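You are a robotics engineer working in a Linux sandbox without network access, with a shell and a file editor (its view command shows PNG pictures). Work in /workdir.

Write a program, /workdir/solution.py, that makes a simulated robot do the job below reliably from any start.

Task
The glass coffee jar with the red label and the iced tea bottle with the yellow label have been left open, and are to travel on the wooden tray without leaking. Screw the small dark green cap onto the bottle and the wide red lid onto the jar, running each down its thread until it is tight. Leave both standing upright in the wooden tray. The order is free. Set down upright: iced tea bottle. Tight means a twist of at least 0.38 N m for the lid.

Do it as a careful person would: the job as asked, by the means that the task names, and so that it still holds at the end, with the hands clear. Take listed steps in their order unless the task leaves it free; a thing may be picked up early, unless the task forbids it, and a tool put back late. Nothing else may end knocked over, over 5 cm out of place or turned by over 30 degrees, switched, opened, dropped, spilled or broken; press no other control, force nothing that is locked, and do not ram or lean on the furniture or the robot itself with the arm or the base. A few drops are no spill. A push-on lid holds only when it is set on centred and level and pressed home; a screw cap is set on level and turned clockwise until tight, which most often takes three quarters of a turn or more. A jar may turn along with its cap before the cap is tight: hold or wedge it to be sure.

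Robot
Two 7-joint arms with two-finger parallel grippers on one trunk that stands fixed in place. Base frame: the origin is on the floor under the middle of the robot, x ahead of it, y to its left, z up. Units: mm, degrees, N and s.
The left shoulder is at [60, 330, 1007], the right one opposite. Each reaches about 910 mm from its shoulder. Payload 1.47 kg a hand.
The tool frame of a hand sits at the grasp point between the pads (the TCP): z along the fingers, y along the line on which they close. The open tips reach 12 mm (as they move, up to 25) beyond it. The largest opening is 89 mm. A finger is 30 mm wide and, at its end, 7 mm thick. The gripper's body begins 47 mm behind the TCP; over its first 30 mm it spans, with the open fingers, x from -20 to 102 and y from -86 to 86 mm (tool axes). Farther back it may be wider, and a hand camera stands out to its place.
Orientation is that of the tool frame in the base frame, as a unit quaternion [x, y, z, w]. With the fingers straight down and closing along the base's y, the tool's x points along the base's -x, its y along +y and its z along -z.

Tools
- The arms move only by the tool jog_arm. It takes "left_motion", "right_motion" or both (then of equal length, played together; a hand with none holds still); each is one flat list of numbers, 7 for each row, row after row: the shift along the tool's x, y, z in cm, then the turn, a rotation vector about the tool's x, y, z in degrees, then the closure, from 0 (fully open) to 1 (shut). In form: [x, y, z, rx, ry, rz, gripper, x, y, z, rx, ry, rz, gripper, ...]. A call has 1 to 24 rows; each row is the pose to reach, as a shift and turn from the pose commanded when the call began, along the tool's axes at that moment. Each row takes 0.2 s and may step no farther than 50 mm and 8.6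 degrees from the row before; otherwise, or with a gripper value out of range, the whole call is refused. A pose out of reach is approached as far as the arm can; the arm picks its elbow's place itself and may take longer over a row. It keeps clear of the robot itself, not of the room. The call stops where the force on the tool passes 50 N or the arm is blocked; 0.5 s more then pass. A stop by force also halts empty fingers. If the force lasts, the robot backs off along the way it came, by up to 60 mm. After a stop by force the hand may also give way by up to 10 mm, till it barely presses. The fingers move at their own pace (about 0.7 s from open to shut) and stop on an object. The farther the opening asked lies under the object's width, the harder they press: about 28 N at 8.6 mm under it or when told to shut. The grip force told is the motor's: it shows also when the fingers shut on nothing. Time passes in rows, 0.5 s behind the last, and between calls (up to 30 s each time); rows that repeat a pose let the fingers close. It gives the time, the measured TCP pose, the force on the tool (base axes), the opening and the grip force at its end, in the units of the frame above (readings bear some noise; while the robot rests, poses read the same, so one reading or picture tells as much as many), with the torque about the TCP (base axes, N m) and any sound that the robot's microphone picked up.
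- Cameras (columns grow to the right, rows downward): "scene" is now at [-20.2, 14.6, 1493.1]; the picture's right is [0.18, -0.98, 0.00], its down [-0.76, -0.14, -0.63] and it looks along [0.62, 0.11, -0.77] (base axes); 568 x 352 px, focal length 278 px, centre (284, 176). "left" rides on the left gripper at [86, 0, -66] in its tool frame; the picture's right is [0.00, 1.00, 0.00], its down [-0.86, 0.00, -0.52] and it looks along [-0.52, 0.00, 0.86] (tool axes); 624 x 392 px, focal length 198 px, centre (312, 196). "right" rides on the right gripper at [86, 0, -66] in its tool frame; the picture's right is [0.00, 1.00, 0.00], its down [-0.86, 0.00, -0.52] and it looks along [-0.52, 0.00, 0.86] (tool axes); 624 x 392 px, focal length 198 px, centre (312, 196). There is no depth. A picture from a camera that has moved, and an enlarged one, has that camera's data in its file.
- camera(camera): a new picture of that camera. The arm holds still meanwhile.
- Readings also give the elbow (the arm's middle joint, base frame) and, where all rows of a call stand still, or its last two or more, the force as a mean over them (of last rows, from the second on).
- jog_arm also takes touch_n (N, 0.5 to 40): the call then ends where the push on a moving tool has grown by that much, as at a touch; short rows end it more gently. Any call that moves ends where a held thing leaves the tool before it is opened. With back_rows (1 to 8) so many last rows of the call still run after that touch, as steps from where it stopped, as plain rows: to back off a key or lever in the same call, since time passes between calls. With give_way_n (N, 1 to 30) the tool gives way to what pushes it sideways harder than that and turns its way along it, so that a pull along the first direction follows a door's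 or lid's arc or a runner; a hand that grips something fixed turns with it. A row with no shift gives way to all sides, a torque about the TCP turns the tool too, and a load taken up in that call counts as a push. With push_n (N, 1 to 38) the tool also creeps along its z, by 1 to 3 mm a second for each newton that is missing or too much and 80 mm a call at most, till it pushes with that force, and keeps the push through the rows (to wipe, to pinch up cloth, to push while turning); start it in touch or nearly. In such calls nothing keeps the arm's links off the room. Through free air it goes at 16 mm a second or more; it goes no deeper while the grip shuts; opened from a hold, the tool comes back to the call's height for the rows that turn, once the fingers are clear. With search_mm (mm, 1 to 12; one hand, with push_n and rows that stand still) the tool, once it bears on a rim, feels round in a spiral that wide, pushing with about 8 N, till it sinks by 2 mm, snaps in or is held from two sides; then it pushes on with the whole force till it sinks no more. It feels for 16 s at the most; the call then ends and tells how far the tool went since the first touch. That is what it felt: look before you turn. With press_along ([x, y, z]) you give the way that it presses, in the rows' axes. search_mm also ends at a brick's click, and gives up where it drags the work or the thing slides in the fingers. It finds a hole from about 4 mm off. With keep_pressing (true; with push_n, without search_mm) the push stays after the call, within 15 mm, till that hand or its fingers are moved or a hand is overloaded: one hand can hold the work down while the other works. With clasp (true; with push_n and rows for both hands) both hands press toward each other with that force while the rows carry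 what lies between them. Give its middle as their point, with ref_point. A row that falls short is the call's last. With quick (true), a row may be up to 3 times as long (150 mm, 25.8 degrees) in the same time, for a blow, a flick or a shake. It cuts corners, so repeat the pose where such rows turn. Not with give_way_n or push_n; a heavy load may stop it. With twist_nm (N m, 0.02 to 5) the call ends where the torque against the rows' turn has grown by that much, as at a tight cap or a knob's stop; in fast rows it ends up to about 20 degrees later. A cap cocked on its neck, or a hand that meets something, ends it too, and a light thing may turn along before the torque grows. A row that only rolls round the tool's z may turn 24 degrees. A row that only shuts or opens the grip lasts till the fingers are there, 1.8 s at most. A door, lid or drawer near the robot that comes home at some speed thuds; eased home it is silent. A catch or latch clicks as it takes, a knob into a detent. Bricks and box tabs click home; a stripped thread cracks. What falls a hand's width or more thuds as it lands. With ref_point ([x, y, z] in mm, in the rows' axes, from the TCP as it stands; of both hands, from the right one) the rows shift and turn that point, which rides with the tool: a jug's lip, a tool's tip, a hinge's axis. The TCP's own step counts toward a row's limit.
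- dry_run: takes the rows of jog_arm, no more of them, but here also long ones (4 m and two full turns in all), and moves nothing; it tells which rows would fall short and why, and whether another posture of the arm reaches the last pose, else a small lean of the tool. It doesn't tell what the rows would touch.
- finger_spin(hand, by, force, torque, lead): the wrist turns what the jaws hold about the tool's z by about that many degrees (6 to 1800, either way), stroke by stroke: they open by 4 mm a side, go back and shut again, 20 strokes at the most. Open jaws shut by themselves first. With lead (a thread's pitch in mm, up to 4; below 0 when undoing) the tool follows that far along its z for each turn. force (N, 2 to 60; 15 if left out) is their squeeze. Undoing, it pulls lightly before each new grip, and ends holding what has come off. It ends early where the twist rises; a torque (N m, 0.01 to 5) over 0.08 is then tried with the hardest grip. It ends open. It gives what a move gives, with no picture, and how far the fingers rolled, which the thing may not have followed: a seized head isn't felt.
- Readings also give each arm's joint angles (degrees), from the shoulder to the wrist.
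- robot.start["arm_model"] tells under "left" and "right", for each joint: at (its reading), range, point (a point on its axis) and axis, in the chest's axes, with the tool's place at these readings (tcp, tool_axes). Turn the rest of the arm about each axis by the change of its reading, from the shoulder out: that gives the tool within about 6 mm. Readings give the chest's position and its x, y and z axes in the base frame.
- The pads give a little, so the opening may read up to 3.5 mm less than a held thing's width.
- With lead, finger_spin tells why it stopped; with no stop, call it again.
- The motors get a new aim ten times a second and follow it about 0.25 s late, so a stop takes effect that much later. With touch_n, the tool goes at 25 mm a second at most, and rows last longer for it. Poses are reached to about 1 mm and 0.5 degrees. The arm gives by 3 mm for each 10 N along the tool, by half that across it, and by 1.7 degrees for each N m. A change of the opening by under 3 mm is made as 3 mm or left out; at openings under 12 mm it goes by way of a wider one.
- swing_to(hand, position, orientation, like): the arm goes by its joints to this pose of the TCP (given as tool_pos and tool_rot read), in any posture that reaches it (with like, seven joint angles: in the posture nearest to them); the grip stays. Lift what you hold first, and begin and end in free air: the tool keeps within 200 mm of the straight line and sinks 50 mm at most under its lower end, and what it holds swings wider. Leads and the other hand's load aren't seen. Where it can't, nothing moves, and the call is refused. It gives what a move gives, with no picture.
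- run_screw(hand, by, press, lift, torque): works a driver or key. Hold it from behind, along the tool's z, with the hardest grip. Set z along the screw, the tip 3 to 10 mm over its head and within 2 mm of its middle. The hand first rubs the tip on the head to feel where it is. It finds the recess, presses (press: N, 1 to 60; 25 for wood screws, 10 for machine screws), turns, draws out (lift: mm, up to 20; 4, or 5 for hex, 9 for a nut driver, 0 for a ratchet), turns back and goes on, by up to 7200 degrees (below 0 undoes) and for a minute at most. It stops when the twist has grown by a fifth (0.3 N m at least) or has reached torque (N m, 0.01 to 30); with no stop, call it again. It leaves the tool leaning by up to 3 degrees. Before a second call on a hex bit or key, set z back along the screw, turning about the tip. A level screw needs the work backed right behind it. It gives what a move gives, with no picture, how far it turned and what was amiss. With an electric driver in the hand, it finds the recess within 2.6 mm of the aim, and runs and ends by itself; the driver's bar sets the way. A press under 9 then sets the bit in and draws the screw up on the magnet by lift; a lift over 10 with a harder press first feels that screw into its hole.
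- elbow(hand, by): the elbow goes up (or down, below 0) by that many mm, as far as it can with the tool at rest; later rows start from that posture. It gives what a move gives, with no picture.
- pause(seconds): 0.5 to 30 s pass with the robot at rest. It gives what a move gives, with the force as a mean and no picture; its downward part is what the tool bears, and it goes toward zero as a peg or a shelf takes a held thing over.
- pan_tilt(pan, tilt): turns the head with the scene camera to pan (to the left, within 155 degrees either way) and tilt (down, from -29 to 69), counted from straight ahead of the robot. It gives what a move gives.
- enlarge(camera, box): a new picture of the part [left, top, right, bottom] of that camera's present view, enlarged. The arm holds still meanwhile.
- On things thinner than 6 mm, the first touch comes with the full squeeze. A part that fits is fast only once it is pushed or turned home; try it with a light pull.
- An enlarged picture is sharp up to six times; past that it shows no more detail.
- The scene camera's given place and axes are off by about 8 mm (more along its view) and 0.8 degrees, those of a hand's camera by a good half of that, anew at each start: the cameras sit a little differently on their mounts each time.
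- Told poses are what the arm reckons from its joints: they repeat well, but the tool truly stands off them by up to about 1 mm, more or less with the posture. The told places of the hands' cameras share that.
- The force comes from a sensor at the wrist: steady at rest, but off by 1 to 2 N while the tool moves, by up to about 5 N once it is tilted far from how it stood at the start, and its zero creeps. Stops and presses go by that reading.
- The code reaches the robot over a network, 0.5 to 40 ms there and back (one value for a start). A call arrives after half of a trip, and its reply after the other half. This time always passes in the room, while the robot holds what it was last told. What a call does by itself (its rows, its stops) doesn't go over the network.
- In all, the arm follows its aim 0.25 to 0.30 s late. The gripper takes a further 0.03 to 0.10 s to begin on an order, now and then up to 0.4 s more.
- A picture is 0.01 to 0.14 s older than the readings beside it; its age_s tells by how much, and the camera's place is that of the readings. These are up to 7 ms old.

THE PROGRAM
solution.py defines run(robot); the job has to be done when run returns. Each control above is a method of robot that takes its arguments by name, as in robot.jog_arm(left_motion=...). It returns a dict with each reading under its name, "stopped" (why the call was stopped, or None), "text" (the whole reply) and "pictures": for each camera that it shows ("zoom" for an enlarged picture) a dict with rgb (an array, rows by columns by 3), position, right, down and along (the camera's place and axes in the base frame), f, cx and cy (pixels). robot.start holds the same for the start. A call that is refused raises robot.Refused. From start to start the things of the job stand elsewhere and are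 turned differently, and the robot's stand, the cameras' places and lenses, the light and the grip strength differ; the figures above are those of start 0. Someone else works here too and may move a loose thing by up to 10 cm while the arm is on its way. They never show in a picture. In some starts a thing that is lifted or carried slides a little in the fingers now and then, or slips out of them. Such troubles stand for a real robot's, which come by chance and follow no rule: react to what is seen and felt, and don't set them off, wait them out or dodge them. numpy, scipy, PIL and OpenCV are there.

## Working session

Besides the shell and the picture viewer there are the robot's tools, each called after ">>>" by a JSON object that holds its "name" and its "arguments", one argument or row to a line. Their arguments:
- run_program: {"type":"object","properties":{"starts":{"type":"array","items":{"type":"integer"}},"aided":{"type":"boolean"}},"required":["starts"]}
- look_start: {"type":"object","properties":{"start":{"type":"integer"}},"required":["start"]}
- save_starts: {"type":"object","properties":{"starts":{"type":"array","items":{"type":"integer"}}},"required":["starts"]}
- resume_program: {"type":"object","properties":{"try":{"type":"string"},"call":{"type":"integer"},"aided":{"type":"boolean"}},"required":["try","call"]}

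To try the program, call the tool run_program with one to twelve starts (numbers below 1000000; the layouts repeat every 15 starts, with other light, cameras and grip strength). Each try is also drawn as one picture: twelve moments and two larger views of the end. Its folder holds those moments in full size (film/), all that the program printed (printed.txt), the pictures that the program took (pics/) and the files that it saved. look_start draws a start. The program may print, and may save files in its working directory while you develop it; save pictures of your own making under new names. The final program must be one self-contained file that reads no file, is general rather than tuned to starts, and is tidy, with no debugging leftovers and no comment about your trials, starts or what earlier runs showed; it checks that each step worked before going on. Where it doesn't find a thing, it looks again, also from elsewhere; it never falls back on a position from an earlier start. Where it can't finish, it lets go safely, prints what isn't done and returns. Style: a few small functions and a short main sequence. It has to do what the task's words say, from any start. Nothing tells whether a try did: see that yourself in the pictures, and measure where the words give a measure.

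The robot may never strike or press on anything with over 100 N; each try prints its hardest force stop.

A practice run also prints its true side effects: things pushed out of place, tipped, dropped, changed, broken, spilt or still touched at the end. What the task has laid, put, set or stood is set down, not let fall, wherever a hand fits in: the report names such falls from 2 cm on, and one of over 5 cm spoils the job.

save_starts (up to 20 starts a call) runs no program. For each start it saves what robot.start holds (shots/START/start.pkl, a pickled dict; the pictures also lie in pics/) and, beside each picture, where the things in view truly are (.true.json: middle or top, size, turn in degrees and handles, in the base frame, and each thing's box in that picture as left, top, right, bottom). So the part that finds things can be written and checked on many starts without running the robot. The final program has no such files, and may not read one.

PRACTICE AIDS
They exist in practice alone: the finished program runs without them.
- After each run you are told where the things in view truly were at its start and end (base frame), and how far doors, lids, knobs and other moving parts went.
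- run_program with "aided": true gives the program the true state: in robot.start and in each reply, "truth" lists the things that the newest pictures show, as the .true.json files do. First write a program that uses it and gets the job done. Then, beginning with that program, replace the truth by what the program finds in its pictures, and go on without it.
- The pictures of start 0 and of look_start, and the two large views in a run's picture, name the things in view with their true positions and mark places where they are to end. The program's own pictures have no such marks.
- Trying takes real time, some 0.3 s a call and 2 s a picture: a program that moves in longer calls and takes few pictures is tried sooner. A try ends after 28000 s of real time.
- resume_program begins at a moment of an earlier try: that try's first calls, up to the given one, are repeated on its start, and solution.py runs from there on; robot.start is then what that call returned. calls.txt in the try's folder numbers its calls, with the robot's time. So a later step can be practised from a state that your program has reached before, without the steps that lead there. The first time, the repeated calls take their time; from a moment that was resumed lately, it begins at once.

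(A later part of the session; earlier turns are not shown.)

View /workdir/runs/002_start1/pics/000_scene.png

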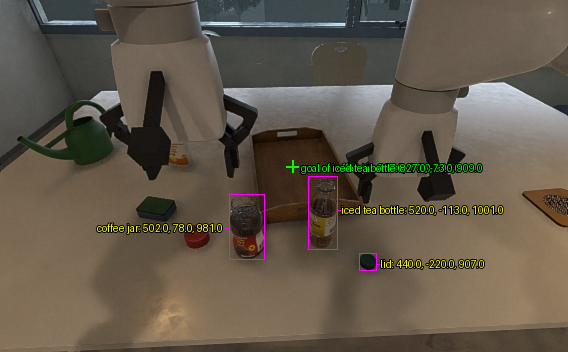

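View /workdir/m_left.png

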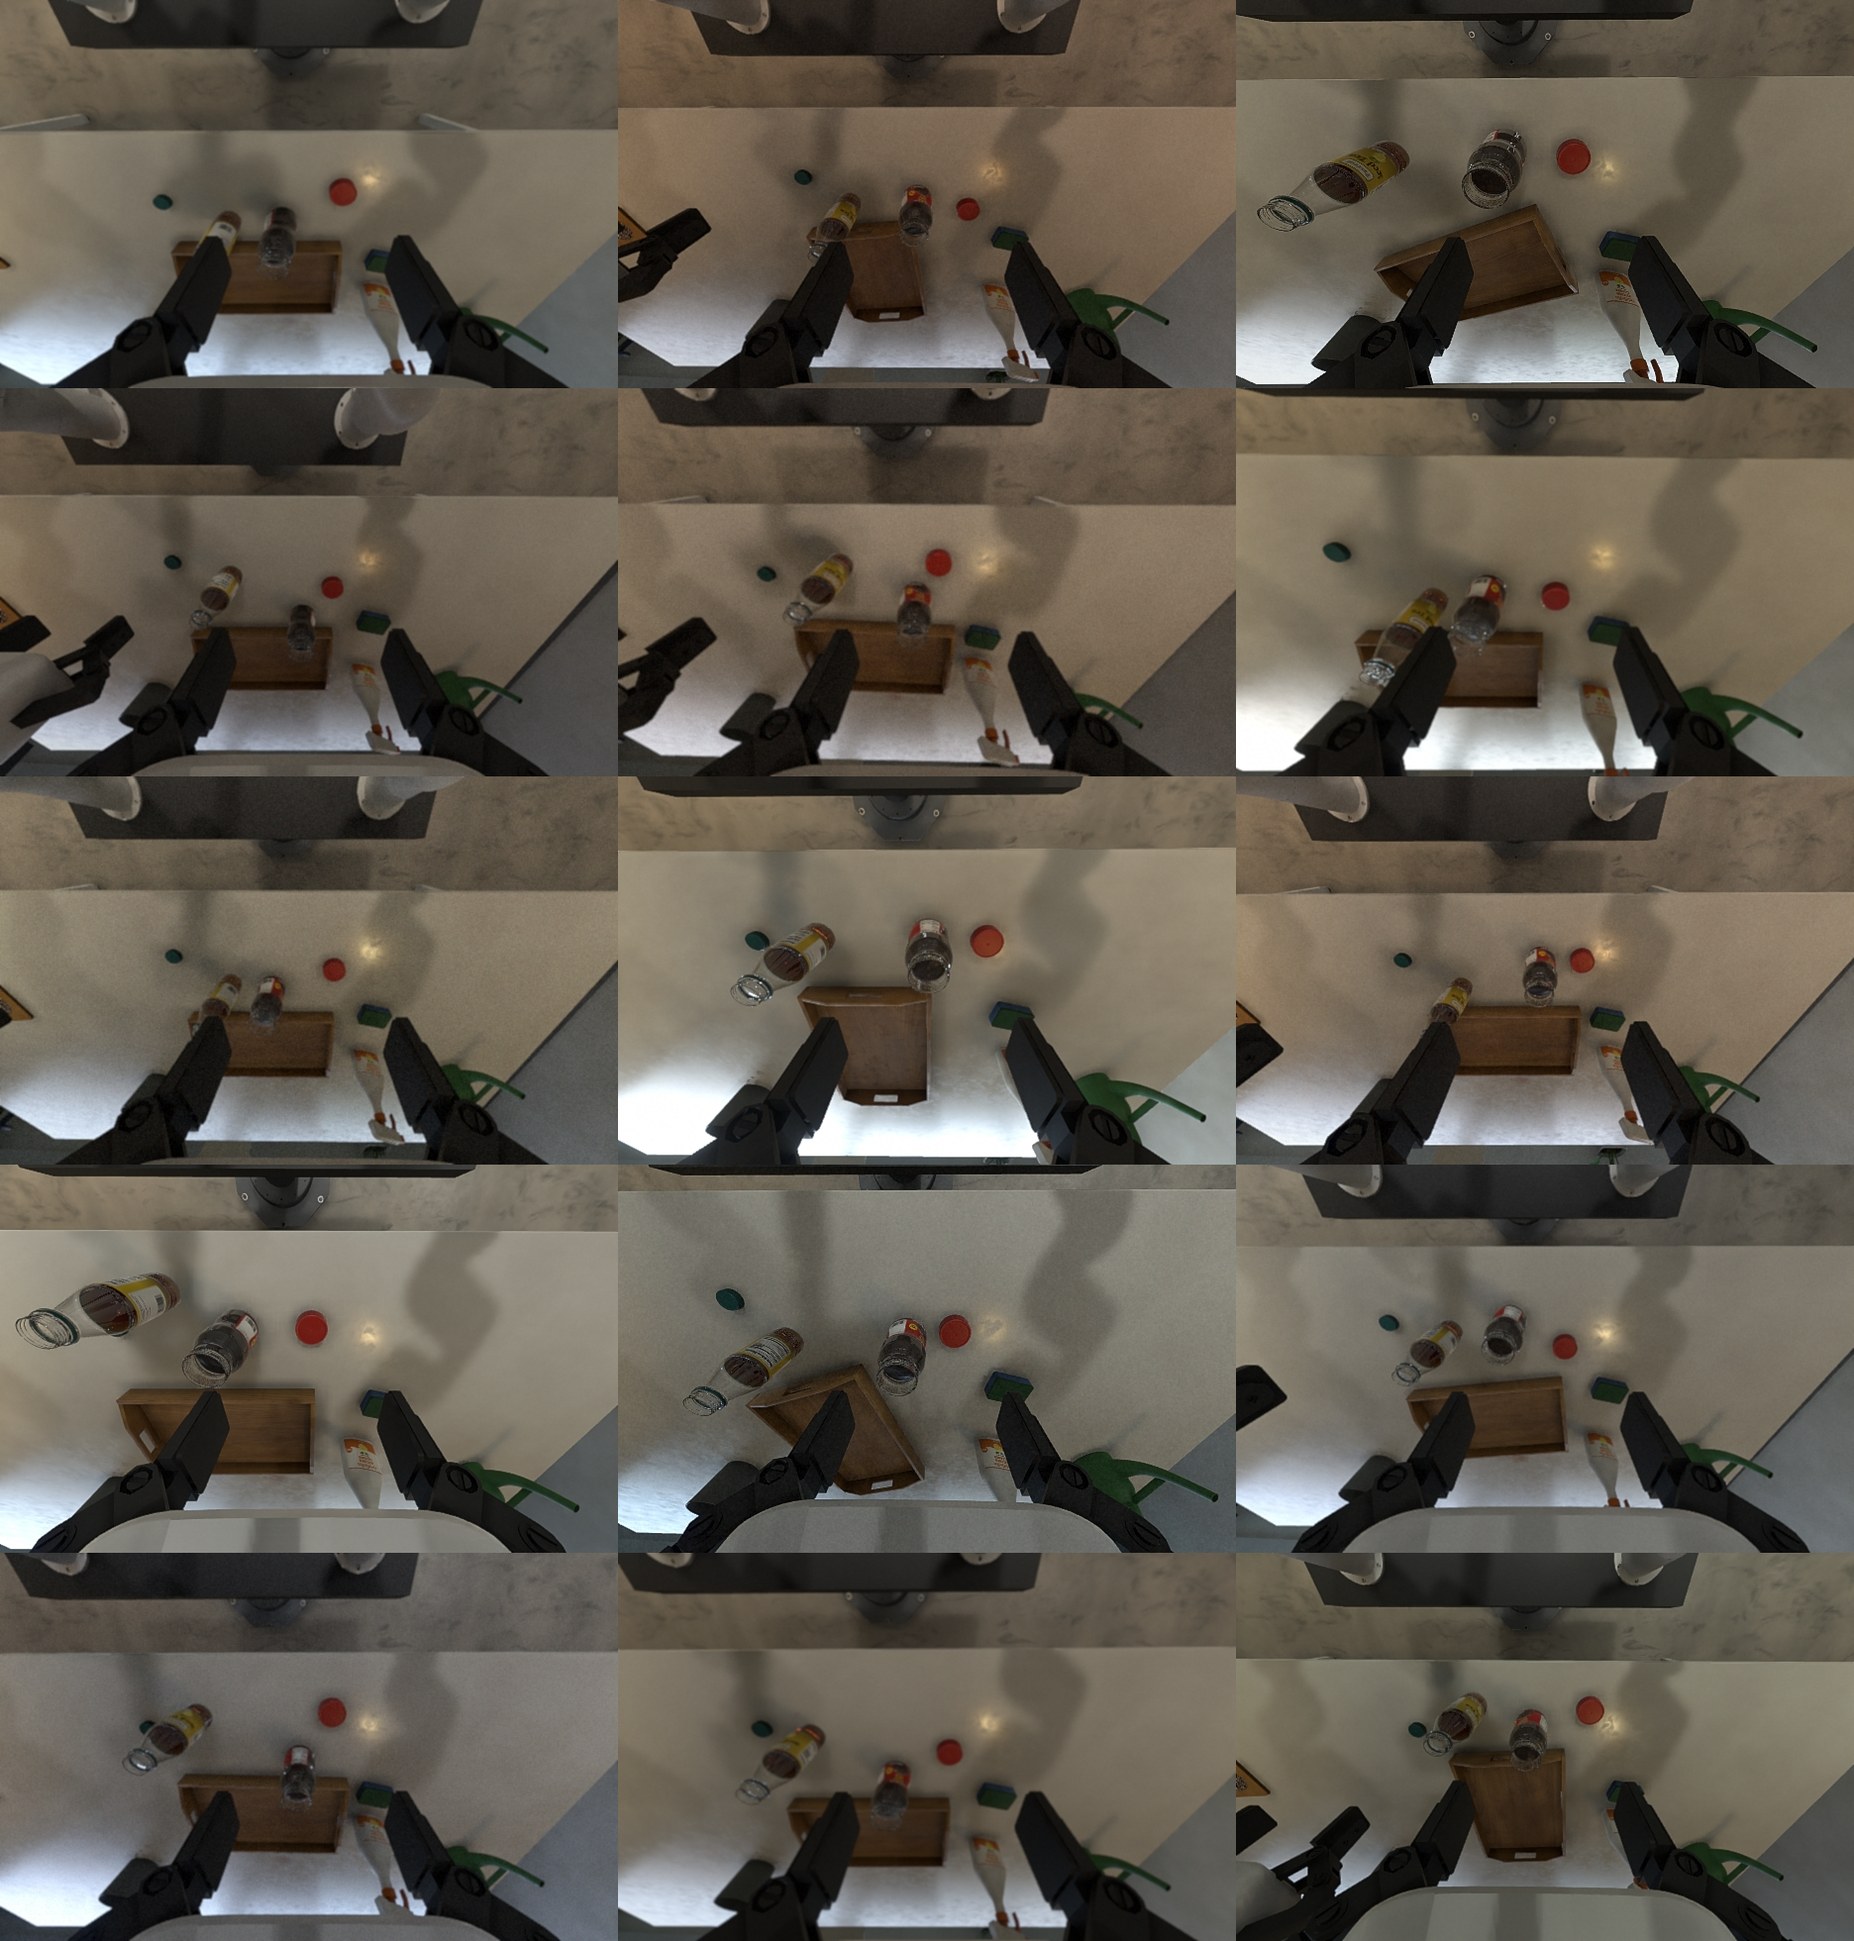

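```bash
mkdir -p /workdir/dev; cd /workdir; cat > dev/base.py <<'E'
import pickle
import numpy as np
from scipy.spatial.transform import Rotation as Rot

def down(yaw):
    """fingers down, camera toward azimuth yaw+180"""
    return Rot.from_euler('z', yaw, degrees=True) * Rot.from_quat([0, 1, 0, 0])

def side(az, tilt=0.0, up=True):
    a, t = np.radians(az), np.radians(tilt)
    z = np.array([np.cos(a)*np.cos(t), np.sin(a)*np.cos(t), -np.sin(t)])
    y = np.array([np.sin(a), -np.cos(a), 0]) * (1 if up else -1)
    return Rot.from_matrix(np.c_[np.cross(y, z), y, z])

class Bot:
    def __init__(s, robot):
        s.r = robot; s.last = robot.start; s.grip = {'left': 0., 'right': 0.}; s.n = 0
    def pose(s, h):
        return np.array(s.last[h+'_tool_pos']), Rot.from_quat(s.last[h+'_tool_rot'])
    def do(s, name, **k):
        r = getattr(s.r, name)(**k)
        if 'left_tool_pos' in r: s.last = r
        return r
    def move(s, h, p=None, R=None, grip=None, step=40., turn=8., **k):
        if grip is not None: s.grip[h] = grip
        while True:
            p0, R0 = s.pose(h)
            p1 = p0 if p is None else np.array(p, float); R1 = R0 if R is None else R
            d = R0.inv().apply(p1-p0); w = (R0.inv()*R1).as_rotvec(degrees=True)
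            n = max(1, int(np.ceil(max(np.linalg.norm(d)/step, np.linalg.norm(w)/turn))))
            rows = []
            for i in range(1, min(n, 24)+1):
                rows += [*(d*i/n/10), *(w*i/n), s.grip[h]]
            r = s.do('jog_arm', **{h+'_motion': [float(x) for x in rows]}, **k)
            if n <= 24 or r['stopped']: return r
    def swing(s, h, p, R, **k):
        return s.do('swing_to', hand=h, position=[float(x) for x in p], orientation=[float(x) for x in R.as_quat()], **k)
    def pic(s, cam, name, box=None):
        r = s.do('camera', camera=cam) if box is None else s.do('enlarge', camera=cam, box=box)
        p = r['pictures'][cam if box is None else 'zoom']
        pickle.dump(dict(pic=p, reply={k: v for k, v in r.items() if k != 'pictures'}), open(name+'.pkl', 'wb'))
        return p
E
cat > dev/e1.py <<'E'
def run(robot):
    b = Bot(robot)
    print(robot.start.get('truth'))
    r = b.move('right', [330, -330, 1250], down(0)); print(r['text'], r.keys())
    r = b.move('left', [330, 330, 1250], down(0)); print(r['text'])
    r = b.do('pan_tilt', pan=0, tilt=45); print(r['text'], r.keys())
    b.pic('scene', 'scene')
    p = b.pic('scene', 'scenez', [200, 100, 380, 230]); print({k: (v.shape if k == 'rgb' else v) for k, v in p.items()})
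    r = b.swing('left', [330, 200, 1150], side(-40)); print(r['text'])
    r = b.move('left', [380, 160, 1040], side(-40)); print(r['text'])
    b.pic('left', 'l1')
    b.pic('scene', 's1')
    r = b.swing('right', [330, -230, 1150], side(30)); print(r['text'])
    r = b.move('right', [380, -210, 1040], side(30)); print(r['text'])
    b.pic('right', 'r1')
    b.pic('right', 'r1z', [212, 0, 412, 260])
    b.pic('left', 'l1z', [212, 0, 412, 260])
    r = b.move('right', [330, -130, 1080], side(90)); print(r['text'])
    r = b.move('left', [420, 130, 1040], side(0)); print(r['text'])
    b.pic('right', 'r2')
    b.pic('scene', 's2')
E
cat dev/base.py dev/e1.py > solution.py
```

```text
(no output)
```

>>> {"name": "run_program", "arguments": {
  "starts": [0],
  "aided": true
}}

```text
start 0: the program crashed; ended at 5 s after 6 calls; force stops 0; side effects: none; picture: runs/003_start0/film.png
truly, at the start (base frame, mm): iced tea bottle middle [549.0, -119.0, 1001.0], turned 117.0 degrees; coffee jar middle [544.0, 20.0, 981.0], turned 59.0 degrees; tray top [780.0, -50.0, 909.0], turned -90.0 degrees; lid middle [460.0, 170.0, 913.0], turned -90.0 degrees; lid middle [490.0, -270.0, 907.0], turned -90.0 degrees
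truly, at the end (base frame, mm): iced tea bottle middle [549.0, -119.0, 1001.0], turned 117.0 degrees; coffee jar middle [544.0, 20.0, 981.0], turned 59.0 degrees; tray top [780.0, -50.0, 909.0], turned -90.0 degrees; lid middle [490.0, -270.0, 907.0], turned -90.0 degrees; lid middle [460.0, 170.0, 913.0], turned -90.0 degrees
0.2, -0.3, 1006.9]
chest axes: [[1.0, 0.0, 0.0], [0.0, 1.0, 0.0001], [0.0, -0.0001, 1.0]]
head pan, tilt: [10.1, 50.7]
time: 4.8
left_tool_pos: [329.9, 329.8, 1249.9]
left_tool_rot: [0.0, 1.0, 0.0, 0.0]
left_contact_force: [-0.2, -0.2, 0.3]
left_wrist_torque: [0.04, -0.04, 0.0]
left_finger_gap: 88.8
left_finger_force: 0.1
left_joint angles: [32.3, -30.2, -17.4, 94.4, -9.5, 114.5, -166.8]
left_elbow: [-20.0, 399.0, 1284.9]
right_tool_pos: [329.8, -329.5, 1250.5]
right_tool_rot: [0.0, 1.0, 0.0, 0.0]
right_contact_force: [0.6, -0.1, -0.2]
right_wrist_torque: [0.02, 0.08, 0.01]
right_finger_gap: 88.8
right_finger_force: 0.1
right_joint angles: [44.9, -32.6, -23.1, 93.9, -13.6, 115.9, -160.9]
right_elbow: [-7.9, -426.9, 1280.0]
chest position: [-0.2, -0.2, 1006.9]
chest axes: [[1.0, 0.0, 0.0], [0.0, 1.0, 0.0], [0.0, 0.0, 1.0]]
head pan, tilt: [0.1, 44.9] dict_keys(['stopped', 'text', 'time', 'left_tool_pos', 'left_tool_rot', 'left_contact_force', 'left_wrist_torque', 'left_finger_gap', 'left_finger_force', 'left_joint angles', 'left_elbow', 'right_tool_pos', 'right_tool_rot', 'right_contact_force', 'right_wrist_torque', 'right_finger_gap', 'right_finger_force', 'right_joint angles', 'right_elbow', 'chest position', 'chest axes', 'head pan, tilt', 'truth', 'pictures'])
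{'position': array([-1.3200e+01,  1.0000e-01,  1.5017e+03]), 'right': array([ 0.0011, -1.    ,  0.    ]), 'down': array([-0.7062, -0.0008, -0.7081]), 'along': array([ 0.7081,  0.0008, -0.7062]), 'f': 753.1, 'cx': 267.8, 'cy': 205.8, 'age_s': 0.045, 'rgb': (352, 568, 3)}
Traceback (most recent call last):
  File "solution.py", line 51, in run
    r = b.swing('left', [330, 200, 1150], side(-40)); print(r['text'])
  File "solution.py", line 37, in swing
    return s.do('swing_to', hand=h, position=[float(x) for x in p], orientation=[float(x) for x in R.as_quat()], **k)
           ~~~~^^^^^^^^^^^^^^^^^^^^^^^^^^^^^^^^^^^^^^^^^^^^^^^^^^^^^^^^^^^^^^^^^^^^^^^^^^^^^^^^^^^^^^^^^^^^^^^^^^^^^^
  File "solution.py", line 21, in do
    r = getattr(s.r, name)(**k)
Refused: it found no way there; nothing moved
```

```bash
cd /workdir; cat runs/003_start0/calls.txt; ls runs/003_start0 runs/003_start0/pics; head -c 1500 runs/003_start0/printed.txt; cat > dev/kin.py <<'E'
import pickle, numpy as np
from scipy.spatial.transform import Rotation as Rot
from scipy.optimize import least_squares
import sys; sys.path.insert(0,'/workdir/dev')
from base import down, side
class Arm:
    def __init__(s, m, chest=(0,0,1007)):
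        s.at=np.array(m['at']); s.rng=np.array(m['range']); s.pt=np.array(m['point'])+chest; s.ax=np.array(m['axis'])
        s.ax/=np.linalg.norm(s.ax,axis=1)[:,None]
        s.tcp=np.array(m['tcp'])+chest; s.R=Rot.from_matrix(np.array(m['tool_axes']).T).as_matrix()
    def fk(s,q):
        R=np.eye(3); t=np.zeros(3); P=[];A=[]
        Rs=Rot.from_rotvec(s.ax*np.radians(np.array(q)-s.at)[:,None]).as_matrix()
        for i in range(7):
            P.append(R@s.pt[i]+t); A.append(R@s.ax[i])
            t=t+R@(s.pt[i]-Rs[i]@s.pt[i]); R=R@Rs[i]
        return R@s.tcp+t, R@s.R, np.array(P), np.array(A)
    def ik(s,p,R,q0,it=100):
        q=np.array(q0,float); R=R.as_matrix()
        for _ in range(it):
            x,M,P,A=s.fk(q)
            e=np.r_[(p-x)/300, Rot.from_matrix(R@M.T).as_rotvec()]
            if np.linalg.norm(e)<1e-4: break
            J=np.r_[np.cross(A,x-P).T/300,A.T]
            dq=J.T@np.linalg.solve(J@J.T+1e-3*np.eye(6),e)
            dq*=min(1,0.3/np.abs(dq).max())
            q=np.clip(q+np.degrees(dq),s.rng[:,0]+3,s.rng[:,1]-3)
        return q,np.linalg.norm(e)
st=pickle.load(open('/workdir/shots/0/start.pkl','rb'))
arms={h:Arm(st['arm_model'][h]) for h in ['left','right']}
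if __name__=='__main__':
    np.set_printoptions(precision=0,suppress=True,linewidth=200)
    for h in arms:
        x,M,P,A=arms[h].fk(np.zeros(7)); print(h,x,'\n',P,'\n',np.round(A,2).tolist(),np.round(M,2).tolist())
    rng=np.random.default_rng(0)
    for p,az in [((450,-80,975),-40),((370,-149,975),-30),((450,-80,975),0),((550,-119,975),-20)]:
        print(p,az)
        a=arms['left']; sols=[]
        for k in range(150):
            q,e=a.ik(np.array(p,float),side(az),rng.uniform(a.rng[:,0],a.rng[:,1]))
            if e<1e-3:
                x,M,P,A=a.fk(q); sols.append((q,P))
        sols.sort(key=lambda s:-s[1][3][2])
        for q,P in sols[:40:3]: print('  ',q,'elbow',P[3],'wrist',P[5])
E
python3 dev/kin.py
```

```text
1 1.8 s jog_arm
2 3.7 s jog_arm
3 4.8 s pan_tilt
4 4.8 s camera
5 4.8 s enlarge
runs/003_start0:
calls.txt
film
film.png
pics
printed.txt
scene.pkl
scenez.pkl
solution.py

runs/003_start0/pics:
000_left.json
000_left.png
000_right.json
000_right.png
000_scene.json
000_scene.png
004_scene.json
004_scene.png
005_zoom.json
005_zoom.png
[{'name': 'iced tea bottle', 'centre': [549.0, -119.0, 1001.0], 'size': [66.0, 66.0, 203.0], 'yaw': 117.0, 'tilt': 0, 'foot_top_z': [900.0, 1103.0]}, {'name': 'coffee jar', 'centre': [544.0, 20.0, 981.0], 'size': [80.0, 80.0, 163.0], 'yaw': 59.0, 'tilt': 0, 'foot_top_z': [900.0, 1063.0]}, {'name': 'tray', 'top': [780.0, -50.0, 909.0], 'size': [428.0, 278.0], 'yaw': -90.0}, {'name': 'lid', 'centre': [460.0, 170.0, 913.0], 'size': [66.0, 65.0, 26.0], 'yaw': -90.0, 'tilt': 0, 'foot_top_z': [900.0, 926.0]}, {'name': 'lid', 'centre': [490.0, -270.0, 907.0], 'size': [41.0, 41.0, 15.0], 'yaw': -90.0, 'tilt': 0, 'foot_top_z': [900.0, 915.0]}]
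time: 1.8
left_tool_pos: [307.8, 89.2, 1248.2]
left_tool_rot: [0.0, 1.0, 0.0, 0.0]
left_contact_force: [0.2, 0.2, 0.1]
left_wrist_torque: [-0.02, 0.02, 0.02]
left_finger_gap: 88.8
left_finger_force: 0.0
left_joint angles: [38.0, -15.0, 4.6, 84.6, 1.3, 110.3, -137.1]
left_elbow: [38.0, 342.1, 1304.0]
right_tool_pos: [329.7, -329.9, 1250.3]
right_tool_rot: [0.0, 1.0, 0.001, 0.0]
right_contact_force: [0.2, -0.1, 0.1]
right_wrist_torque: [0.02, 0.04, 0.0]
right_finger_gap: 88.8
right_finger_force: 0.1
right_joint angles: [44.9, -32.6, -23.3, 93.9, -13.5, 115.9, -161.0]
right_elbow: [-8.1, -428.0, 1280.0]
right joints allow a turn about the tool's z of: [360.0, -80.0]
chest position: [-0.2, -0.1, 1006.9]
chest axes: [[1.0, 0.0, 0.0], [0.0, 1.0, -0.0001], [0.0, 0.0001, 1.0]]
head pan, tilt: [10.1, 50.7] dict_keys(['stopped', 'text', 'time', 'left_toolleft [ -41.  330. 1889.] 
 [[  60.  330. 1007.]
 [  60.  330. 1007.]
 [  60.  330. 1300.]
 [ 112.  330. 1300.]
 [  35.  330. 1643.]
 [  35.  330. 1643.]
 [ -41.  330. 1740.]] 
 [[0.0, 0.0, -1.0], [-0.0, 1.0, 0.0], [-0.0, -0.0, -1.0], [0.0, 1.0, -0.0], [0.0, -0.0, -1.0], [0.0, 1.0, -0.0], [0.0, -0.0, -1.0]] [[-1.0, 0.0, -0.0], [-0.0, -1.0, 0.0], [-0.0, 0.0, 1.0]]
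right [ -41. -330. 1889.] 
 [[  60. -330. 1007.]
 [  60. -330. 1007.]
 [  60. -330. 1300.]
 [ 112. -330. 1300.]
 [  35. -330. 1642.]
 [  35. -330. 1642.]
 [ -41. -330. 1740.]] 
 [[0.0, 0.0, 1.0], [0.0, 1.0, 0.0], [-0.0, -0.0, 1.0], [0.0, 1.0, 0.0], [0.0, -0.0, 1.0], [0.0, 1.0, 0.0], [-0.0, -0.0, 1.0]] [[-1.0, -0.0, -0.0], [0.0, -1.0, -0.0], [-0.0, -0.0, 1.0]]
(450, -80, 975) -40
   [  17.    4.   33.  144. -169.   58.  172.] elbow [ 113.  284. 1296.] wrist [ 268.   87. 1050.]
   [ 167.   -7. -117.  144. -169.   59.  168.] elbow [ 130.  298. 1295.] wrist [ 271.   91. 1049.]
   [ 127.   16.  -77.  143. -167.   55. -172.] elbow [  45.  226. 1286.] wrist [ 254.   71. 1050.]
   [-121.  -32.  172.  141.   12.  -82.    3.] elbow [ 169.  162. 1227.] wrist [263.  81. 899.]
   [ 64.  33. -13. 141.  13. -81.   5.] elbow [ 160.  155. 1226.] wrist [265.  84. 899.]
   [ 13.  42.  43. 139.   8. -86. -28.] elbow [ 269.  243. 1200.] wrist [238.  51. 908.]
   [-172.  -46. -130.  139.    6.  -87.  -34.] elbow [ 286.  258. 1187.] wrist [234.  46. 912.]
   [  1.  54.  60. 139.   4. -88. -45.] elbow [ 312.  282. 1158.] wrist [227.  38. 921.]
   [107.  57. -64. 143.  13. -73.  47.] elbow [  30.   68. 1146.] wrist [297. 121. 923.]
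   [-69. -65. 110. 144.  12. -72.  57.] elbow [   8.   56. 1112.] wrist [302. 127. 933.]
   [ -9.  75.  75. 139.  -1. -88. -69.] elbow [ 351.  324. 1071.] wrist [215.  24. 948.]
   [-10.  79.  78. 139.  -3. -88. -74.] elbow [ 355.  330. 1050.] wrist [214.  23. 954.]
   [168. -92. -96. 139.  -5. -87. -87.] elbow [357. 340. 994.] wrist [212.  21. 971.]
   [ 137. -104.  -96.  145.  172.   62.   81.] elbow [302. 486. 931.] wrist [309. 136. 963.]
(370, -149, 975) -30
   [  69.    9.    2.  138. -134.   66.  156.] elbow [  92.  240. 1289.] wrist [ 172.    1. 1045.]
   [-101.   -9.  172.  138. -133.   65.  157.] elbow [  85.  238. 1289.] wrist [ 171.   -0. 1045.]
   [ 119.   13.  -48.  137. -131.   59.  162.] elbow [  46.  223. 1284.] wrist [ 168.   -6. 1047.]
   [-96. -37. 172. 129.  49. -77.  -7.] elbow [  91.  116. 1211.] wrist [151. -34. 900.]
   [-111.  -37. -172.  128.   46.  -83.  -14.] elbow [ 131.  124. 1210.] wrist [147. -42. 901.]
   [-86. -38. 161. 130.  50. -73.  -3.] elbow [  63.  111. 1208.] wrist [154. -29. 899.]
   [ 47.  43.  33. 126.  39. -92. -27.] elbow [ 197.  141. 1192.] wrist [139. -55. 907.]
   [ -33.  -50.   97.  132. -128.   30. -172.] elbow [-105.  162. 1189.] wrist [ 151.  -35. 1050.]
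   [-58. -51. 130. 134.  53. -56.  16.] elbow [ -39.   99. 1166.] wrist [167.  -8. 902.]
   [-47. -64. 117. 137.  49. -45.  31.] elbow [ -94.   99. 1115.] wrist [176.   9. 910.]
   [ -13.   74.   85.  144. -172.  100.  106.] elbow [ 348.  341. 1082.] wrist [193.  38. 996.]
   [ -13.   74.   85.  144. -172.  100.  106.] elbow [ 348.  341. 1082.] wrist [193.  38. 996.]
   [ -33.  -86.   91.  123. -155.    6. -118.] elbow [-157.  127. 1025.] wrist [ 123.  -84. 1010.]
   [ 147.   93.  -88.  121. -172.    4.  -94.] elbow [-157.  127.  987.] wrist [118. -91. 980.]
(450, -80, 975) 0
   [-119.  -17. -172.  128. -109.   80.  146.] elbow [ 118.  209. 1273.] wrist [ 203.  -37. 1038.]
   [-119.  -17. -172.  128. -109.   80.  146.] elbow [ 118.  209. 1273.] wrist [ 203.  -37. 1038.]
   [-153.  -22. -135.  129. -115.   91.  142.] elbow [ 174.  231. 1264.] wrist [ 203.  -33. 1035.]
   [-57. -31. 119. 127. -95.  56. 151.] elbow [   4.  162. 1246.] wrist [ 203.  -43. 1041.]
   [-172.  -35. -113.  130. -125.  103.  136.] elbow [ 238.  256. 1234.] wrist [ 203.  -27. 1030.]
   [-101.  -45.  172.  109.   77.  -78.  -24.] elbow [ 114.   92. 1178.] wrist [ 203. -111.  905.]
   [ 56.  47.  19. 108.  66. -92. -30.] elbow [ 183.  115. 1171.] wrist [ 203. -118.  909.]
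   [-124.  -47. -161.  108.   66.  -92.  -30.] elbow [ 183.  115. 1171.] wrist [ 203. -118.  909.]
   [ 95.  49. -27. 110.  85. -67. -21.] elbow [  61.   78. 1166.] wrist [ 203. -108.  904.]
   [  -3.   64.   82.  134. -150.  122.  118.] elbow [ 330.  293. 1127.] wrist [ 203.  -13. 1010.]
   [  -6.   83.   85.  135. -172.  128.  101.] elbow [ 355.  308. 1037.] wrist [203.  -5. 989.]
   [140.  86. -89. 134. -29.   7. 117.] elbow [-129.  101. 1024.] wrist [ 203.  -12. 1009.]
   [-54. -89. 100. 101. 161. -27. -68.] elbow [ -70.   62. 1004.] wrist [ 203. -151.  947.]
   [126.  92. -84. 100. 172. -26. -78.] elbow [-71.  63. 994.] wrist [ 203. -154.  959.]
(550, -119, 975) -20
   [-136.  -21. -172.  120. -143.   59.  155.] elbow [ 166.  218. 1262.] wrist [ 329.   -4. 1044.]
   [-136.  -21. -172.  120. -143.   59.  155.] elbow [ 166.  218. 1262.] wrist [ 329.   -4. 1044.]
   [  60.   21.  -10.  119. -141.   55.  159.] elbow [ 144.  200. 1261.] wrist [ 327.   -9. 1046.]
   [  89.   27.  -41.  118. -138.   47.  169.] elbow [  98.  160. 1249.] wrist [ 323.  -21. 1049.]
   [  95.   31.  -48.  117. -137.   45.  172.] elbow [  83.  148. 1241.] wrist [ 322.  -25. 1050.]
   [  -1.   35.   57.  123. -152.   71.  138.] elbow [ 251.  289. 1232.] wrist [ 336.   13. 1031.]
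   [ 110.   48.  -69.  114. -136.   32. -172.] elbow [  26.   98. 1190.] wrist [ 315.  -44. 1050.]
   [ -70.  -48.  111.  114. -136.   32. -172.] elbow [  26.   98. 1190.] wrist [ 315.  -44. 1050.]
   [ 110.   48.  -69.  114. -136.   32. -172.] elbow [  26.   98. 1190.] wrist [ 315.  -44. 1050.]
   [ 110.   48.  -69.  114. -136.   32. -172.] elbow [  26.   98. 1190.] wrist [ 315.  -44. 1050.]
   [-102.  -48.  154.  113.   44.  -61.   -1.] elbow [ 135.   92. 1170.] wrist [318. -36. 899.]
   [-144.  -49. -154.  108.   33.  -78.  -31.] elbow [ 249.  163. 1165.] wrist [305. -71. 910.]
   [ 29.  52.  36. 107.  29. -81. -37.] elbow [ 270.  178. 1153.] wrist [302. -78. 914.]
   [-84. -58. 131. 116.  44. -50.  17.] elbow [  73.   61. 1135.] wrist [326. -13. 902.]
```

View /workdir/runs/003_start0/film.png

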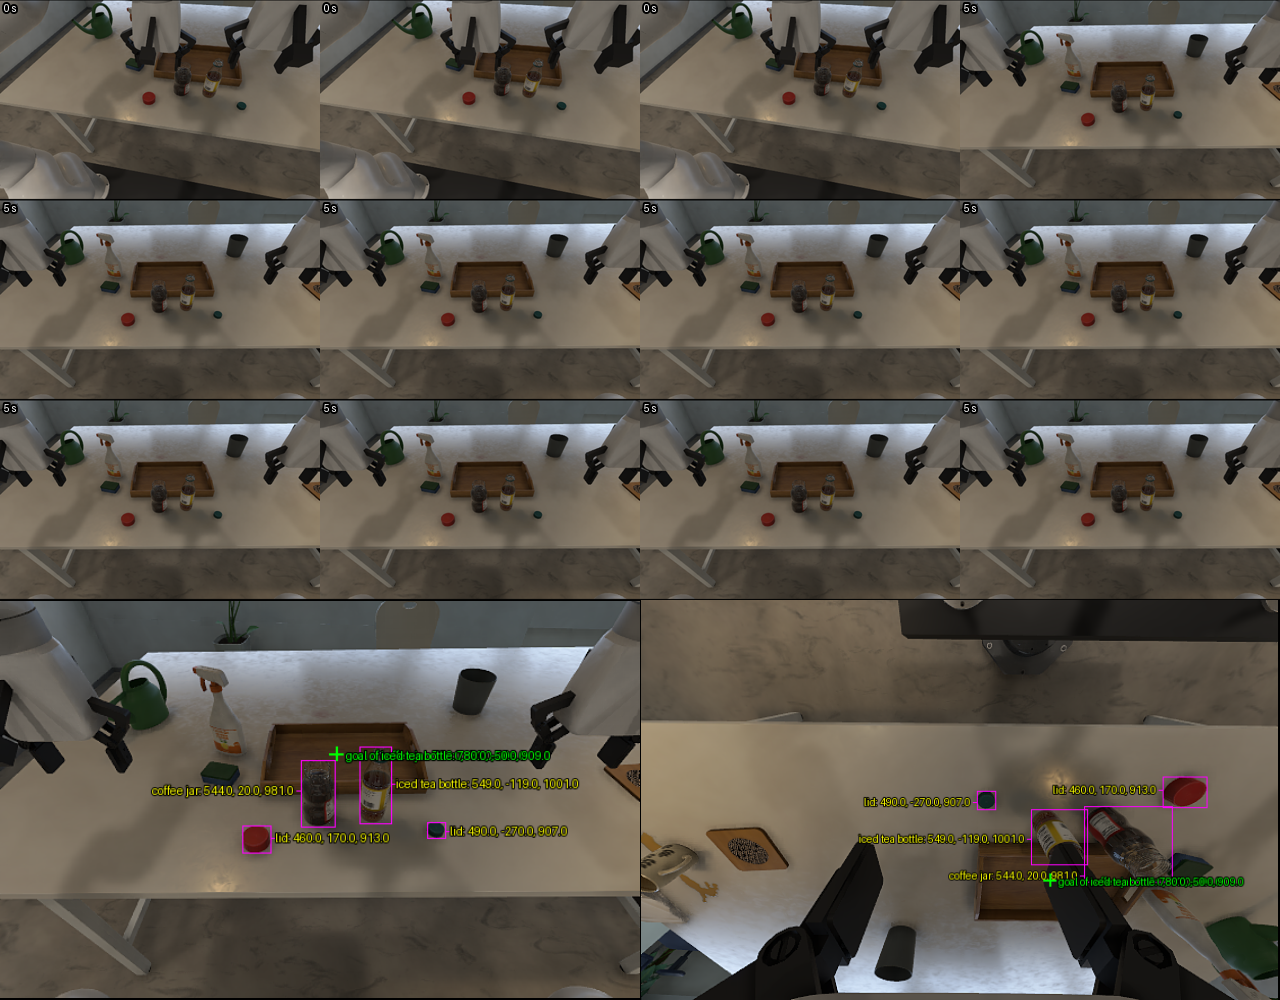

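```bash
cd /workdir; cat > dev/e1.py <<'E'
def show(r, h):
    print(r['time'], r['stopped'], r[h+'_tool_pos'], r[h+'_joint angles'], r[h+'_elbow'], r[h+'_contact_force'], [l for l in r['text'].split('\n') if l.split(':')[0] not in r])
def run(robot):
    b = Bot(robot)
    b.move('right', [330, -330, 1250], down(0))
    b.move('left', [330, 330, 1250], down(0))
    b.do('pan_tilt', pan=0, tilt=50)
    for h, s in (('left', 1),):
        show(b.move(h, [400, 100*s, 1250], down(-90*s)), h)
        show(b.move(h, [400, 100*s, 1250], down(-179*s)), h)
        try:
            show(b.swing(h, [480, 0, 1250], side(-20*s), like=[60, 10, -10, 110, -141, 55, 159]), h)
        except robot.Refused as e:
            print('refused', e)
            show(b.move(h, [480, 0, 1250], side(-10*s)), h)
        b.pic('scene', 's0')
        show(b.move(h, [380, -100, 1200], side(-10)), h)
        show(b.move(h, [380, -100, 1030], side(-10)), h)
        b.pic('left', 'l1')
        b.pic('scene', 's1')
        b.pic('left', 'l1z', [212, 0, 412, 260])
        b.pic('left', 'l1y', [80, 0, 280, 260])
        show(b.move('right', [300, -330, 1150], down(90)), 'right')
        b.pic('right', 'r1')
        show(b.move('right', [330, -300, 1100], Rot.from_euler('x', 50, degrees=True)*down(90)), 'right')
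        b.pic('right', 'r2')
E
cat dev/base.py dev/e1.py > solution.py
```

```text
(no output)
```

>>> {"name": "run_program", "arguments": {
  "starts": [0],
  "aided": true
}}

```text
start 0: the program ran to its end; ended at 22 s after 17 calls; force stops 0; side effects: none; picture: runs/004_start0/film.png
truly, at the start (base frame, mm): iced tea bottle middle [549.0, -119.0, 1001.0], turned 117.0 degrees; coffee jar middle [544.0, 20.0, 981.0], turned 59.0 degrees; tray top [780.0, -50.0, 909.0], turned -90.0 degrees; lid middle [460.0, 170.0, 913.0], turned -90.0 degrees; lid middle [490.0, -270.0, 907.0], turned -90.0 degrees
truly, at the end (base frame, mm): iced tea bottle middle [549.0, -119.0, 1001.0], turned 117.0 degrees; coffee jar middle [544.0, 20.0, 981.0], turned 59.0 degrees; tray top [780.0, -50.0, 909.0], turned -90.0 degrees; lid middle [490.0, -270.0, 907.0], turned -90.0 degrees; lid middle [460.0, 170.0, 913.0], turned -90.0 degrees; wooden tray middle [780.0, -50.0, 931.0], turned -90.0 degrees
7.6 None [392.9, 122.3, 1249.2] [175.2, -63.4, -28.2, 66.5, -77.1, 154.3, -175.4] [303.2, 325.0, 1180.1] [0.1, -0.3, 0.2] []
8.3 None [391.9, 122.5, 1249.4] [175.1, -63.3, -28.3, 66.6, -76.9, 154.2, -175.3] [301.9, 325.9, 1180.2] [0.0, -0.2, 0.1] []
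14.9 None [480.0, 0.4, 1249.5] [35.8, -23.9, 4.4, 127.0, -121.1, 23.1, 125.0] [-0.1, 368.0, 1295.9] [0.4, 1.8, 0.8] []
16.2 None [380.1, -100.5, 1200.8] [41.7, -14.0, 29.2, 125.9, -96.6, 60.5, 117.2] [22.9, 328.0, 1301.9] [0.8, 1.6, 1.0] []
17.8 None [380.2, -101.1, 1029.8] [42.2, 3.8, 34.2, 136.1, -110.0, 76.5, 141.4] [86.9, 266.0, 1296.0] [0.4, 1.6, 1.1] []
20.7 None [300.2, -330.3, 1149.8] [132.0, -87.0, -19.2, 111.2, -40.3, 149.3, -175.2] [266.9, -533.9, 1072.0] [-0.6, -0.5, 0.3] []
22.3 stopped in row 6 (right hand): the arm was blocked (upper arm on something outside); the commanded pose is now the measured one [317.9, -312.9, 1123.5] [145.9, -110.7, -1.7, 119.4, -48.3, 144.4, -169.8] [302.9, -492.9, 952.1] [0.1, -0.4, -0.2] []
```

```bash
cd /workdir; cat > dev/mont.py <<'E'
import sys,pickle,numpy as np
from PIL import Image
out,cols=sys.argv[1],int(sys.argv[2]); sc=float(sys.argv[3])
ims=[]
for f in sys.argv[4:]:
    im=Image.fromarray(pickle.load(open(f,'rb'))['pic']['rgb']) if f.endswith('.pkl') else Image.open(f).convert('RGB')
    ims.append(im.resize((int(im.width*sc),int(im.height*sc)),Image.LANCZOS))
w=max(i.width for i in ims);h=max(i.height for i in ims)
M=Image.new('RGB',(w*cols,h*((len(ims)+cols-1)//cols)))
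for i,im in enumerate(ims): M.paste(im,((i%cols)*w,(i//cols)*h))
M.save(out)
E
cd runs/004_start0; python3 ../../dev/mont.py /workdir/v.png 2 1.3 s1.pkl l1.pkl l1z.pkl l1y.pkl r1.pkl r2.pkl
```

```text
(no output)
```

View /workdir/v.png

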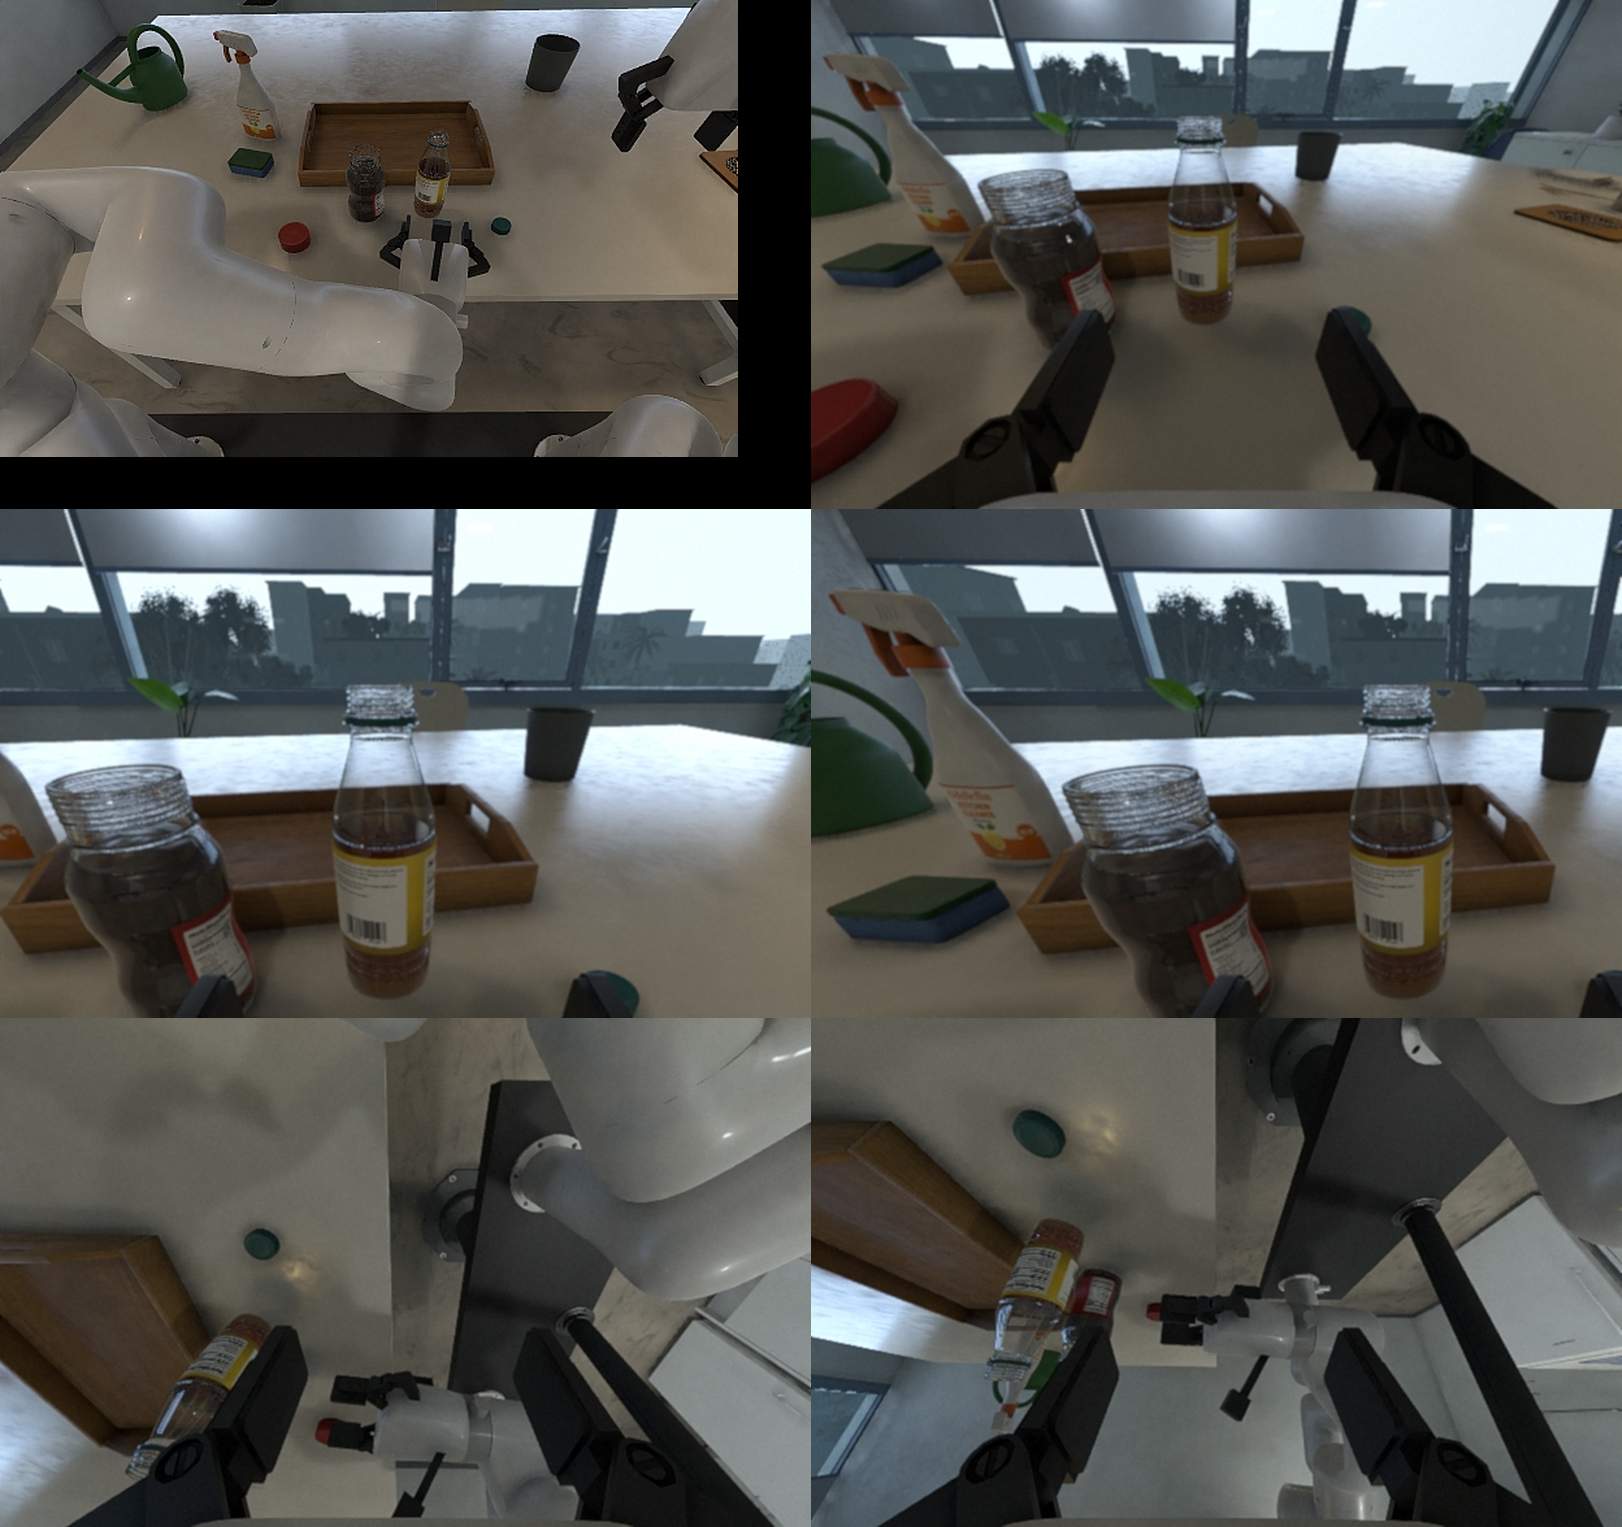

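```bash
cd /workdir; cat > dev/e1.py <<'E'
def show(r, h):
    print(r['time'], r['stopped'], r[h+'_tool_pos'], r[h+'_joint angles'], r[h+'_elbow'], r[h+'_contact_force'], [l for l in r['text'].split('\n') if l.split(':')[0] not in r])
def run(robot):
    b = Bot(robot)
    b.move('right', [330, -330, 1250], down(0))
    b.move('left', [330, 330, 1250], down(0))
    h='left'
    try:
        show(b.swing(h, [480, 0, 1250], side(-20), like=[36, -24, 4, 127, -121, 23, 125]), h)
    except robot.Refused as e:
        print('refused', e); return
    show(b.move(h, [300, -40, 1200], side(-15)), h)
    show(b.move(h, [300, -40, 975], side(-15)), h)
    b.pic('left', 'l1')
    b.pic('left', 'l1z', [100, 60, 400, 250])
    b.pic('left', 'l1y', [220, 60, 420, 220])
    show(b.move(h, [300, -40, 1200], side(-15)), h)
    show(b.move(h, [560, -330, 1200], side(-45)), h)
    b.pic('left', 'l2')
E
cat > dev/e1.py <<'E'
def show(r, h):
    print(r['time'], r['stopped'], r[h+'_tool_pos'], r[h+'_joint angles'], r[h+'_elbow'], r[h+'_contact_force'], [l for l in r['text'].split('\n') if l.split(':')[0] not in r])
def run(robot):
    b = Bot(robot)
    b.move('right', [330, -330, 1250], down(0))
    b.move('left', [330, 330, 1250], down(0))
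    for h, s in (('left', 1), ('right', -1)):
        try:
            show(b.swing(h, [480, 100*s, 1250], side(-20*s), like=[36, -24, 4, 127, -121, 23, 125]), h)
        except robot.Refused as e:
            print('refused', e); return
        if h == 'left':
            show(b.move(h, [330, 20, 1200], side(-15)), h)
            show(b.move(h, [330, 20, 975], side(-15)), h)
            b.pic('left', 'l1')
            b.pic('left', 'l1z', [180, 60, 420, 230])
            show(b.move(h, [400, 40, 975], side(-35)), h)
            b.pic('left', 'l2')
            b.pic('left', 'l2z', [220, 60, 420, 230])
            show(b.move(h, [400, 40, 1200], side(-35)), h)
            show(b.move(h, [560, 200, 1200], side(0)), h)
    show(b.move(h, [450, -150, 1200], side(60)), h)
    b.pic('right', 'r1')
    show(b.move(h, [450, -80, 1150], side(85)), h)
    b.pic('right', 'r2')
    b.pic('right', 'r2z', [160, 0, 460, 190])
E
cat dev/base.py dev/e1.py > solution.py
```

```text
(no output)
```

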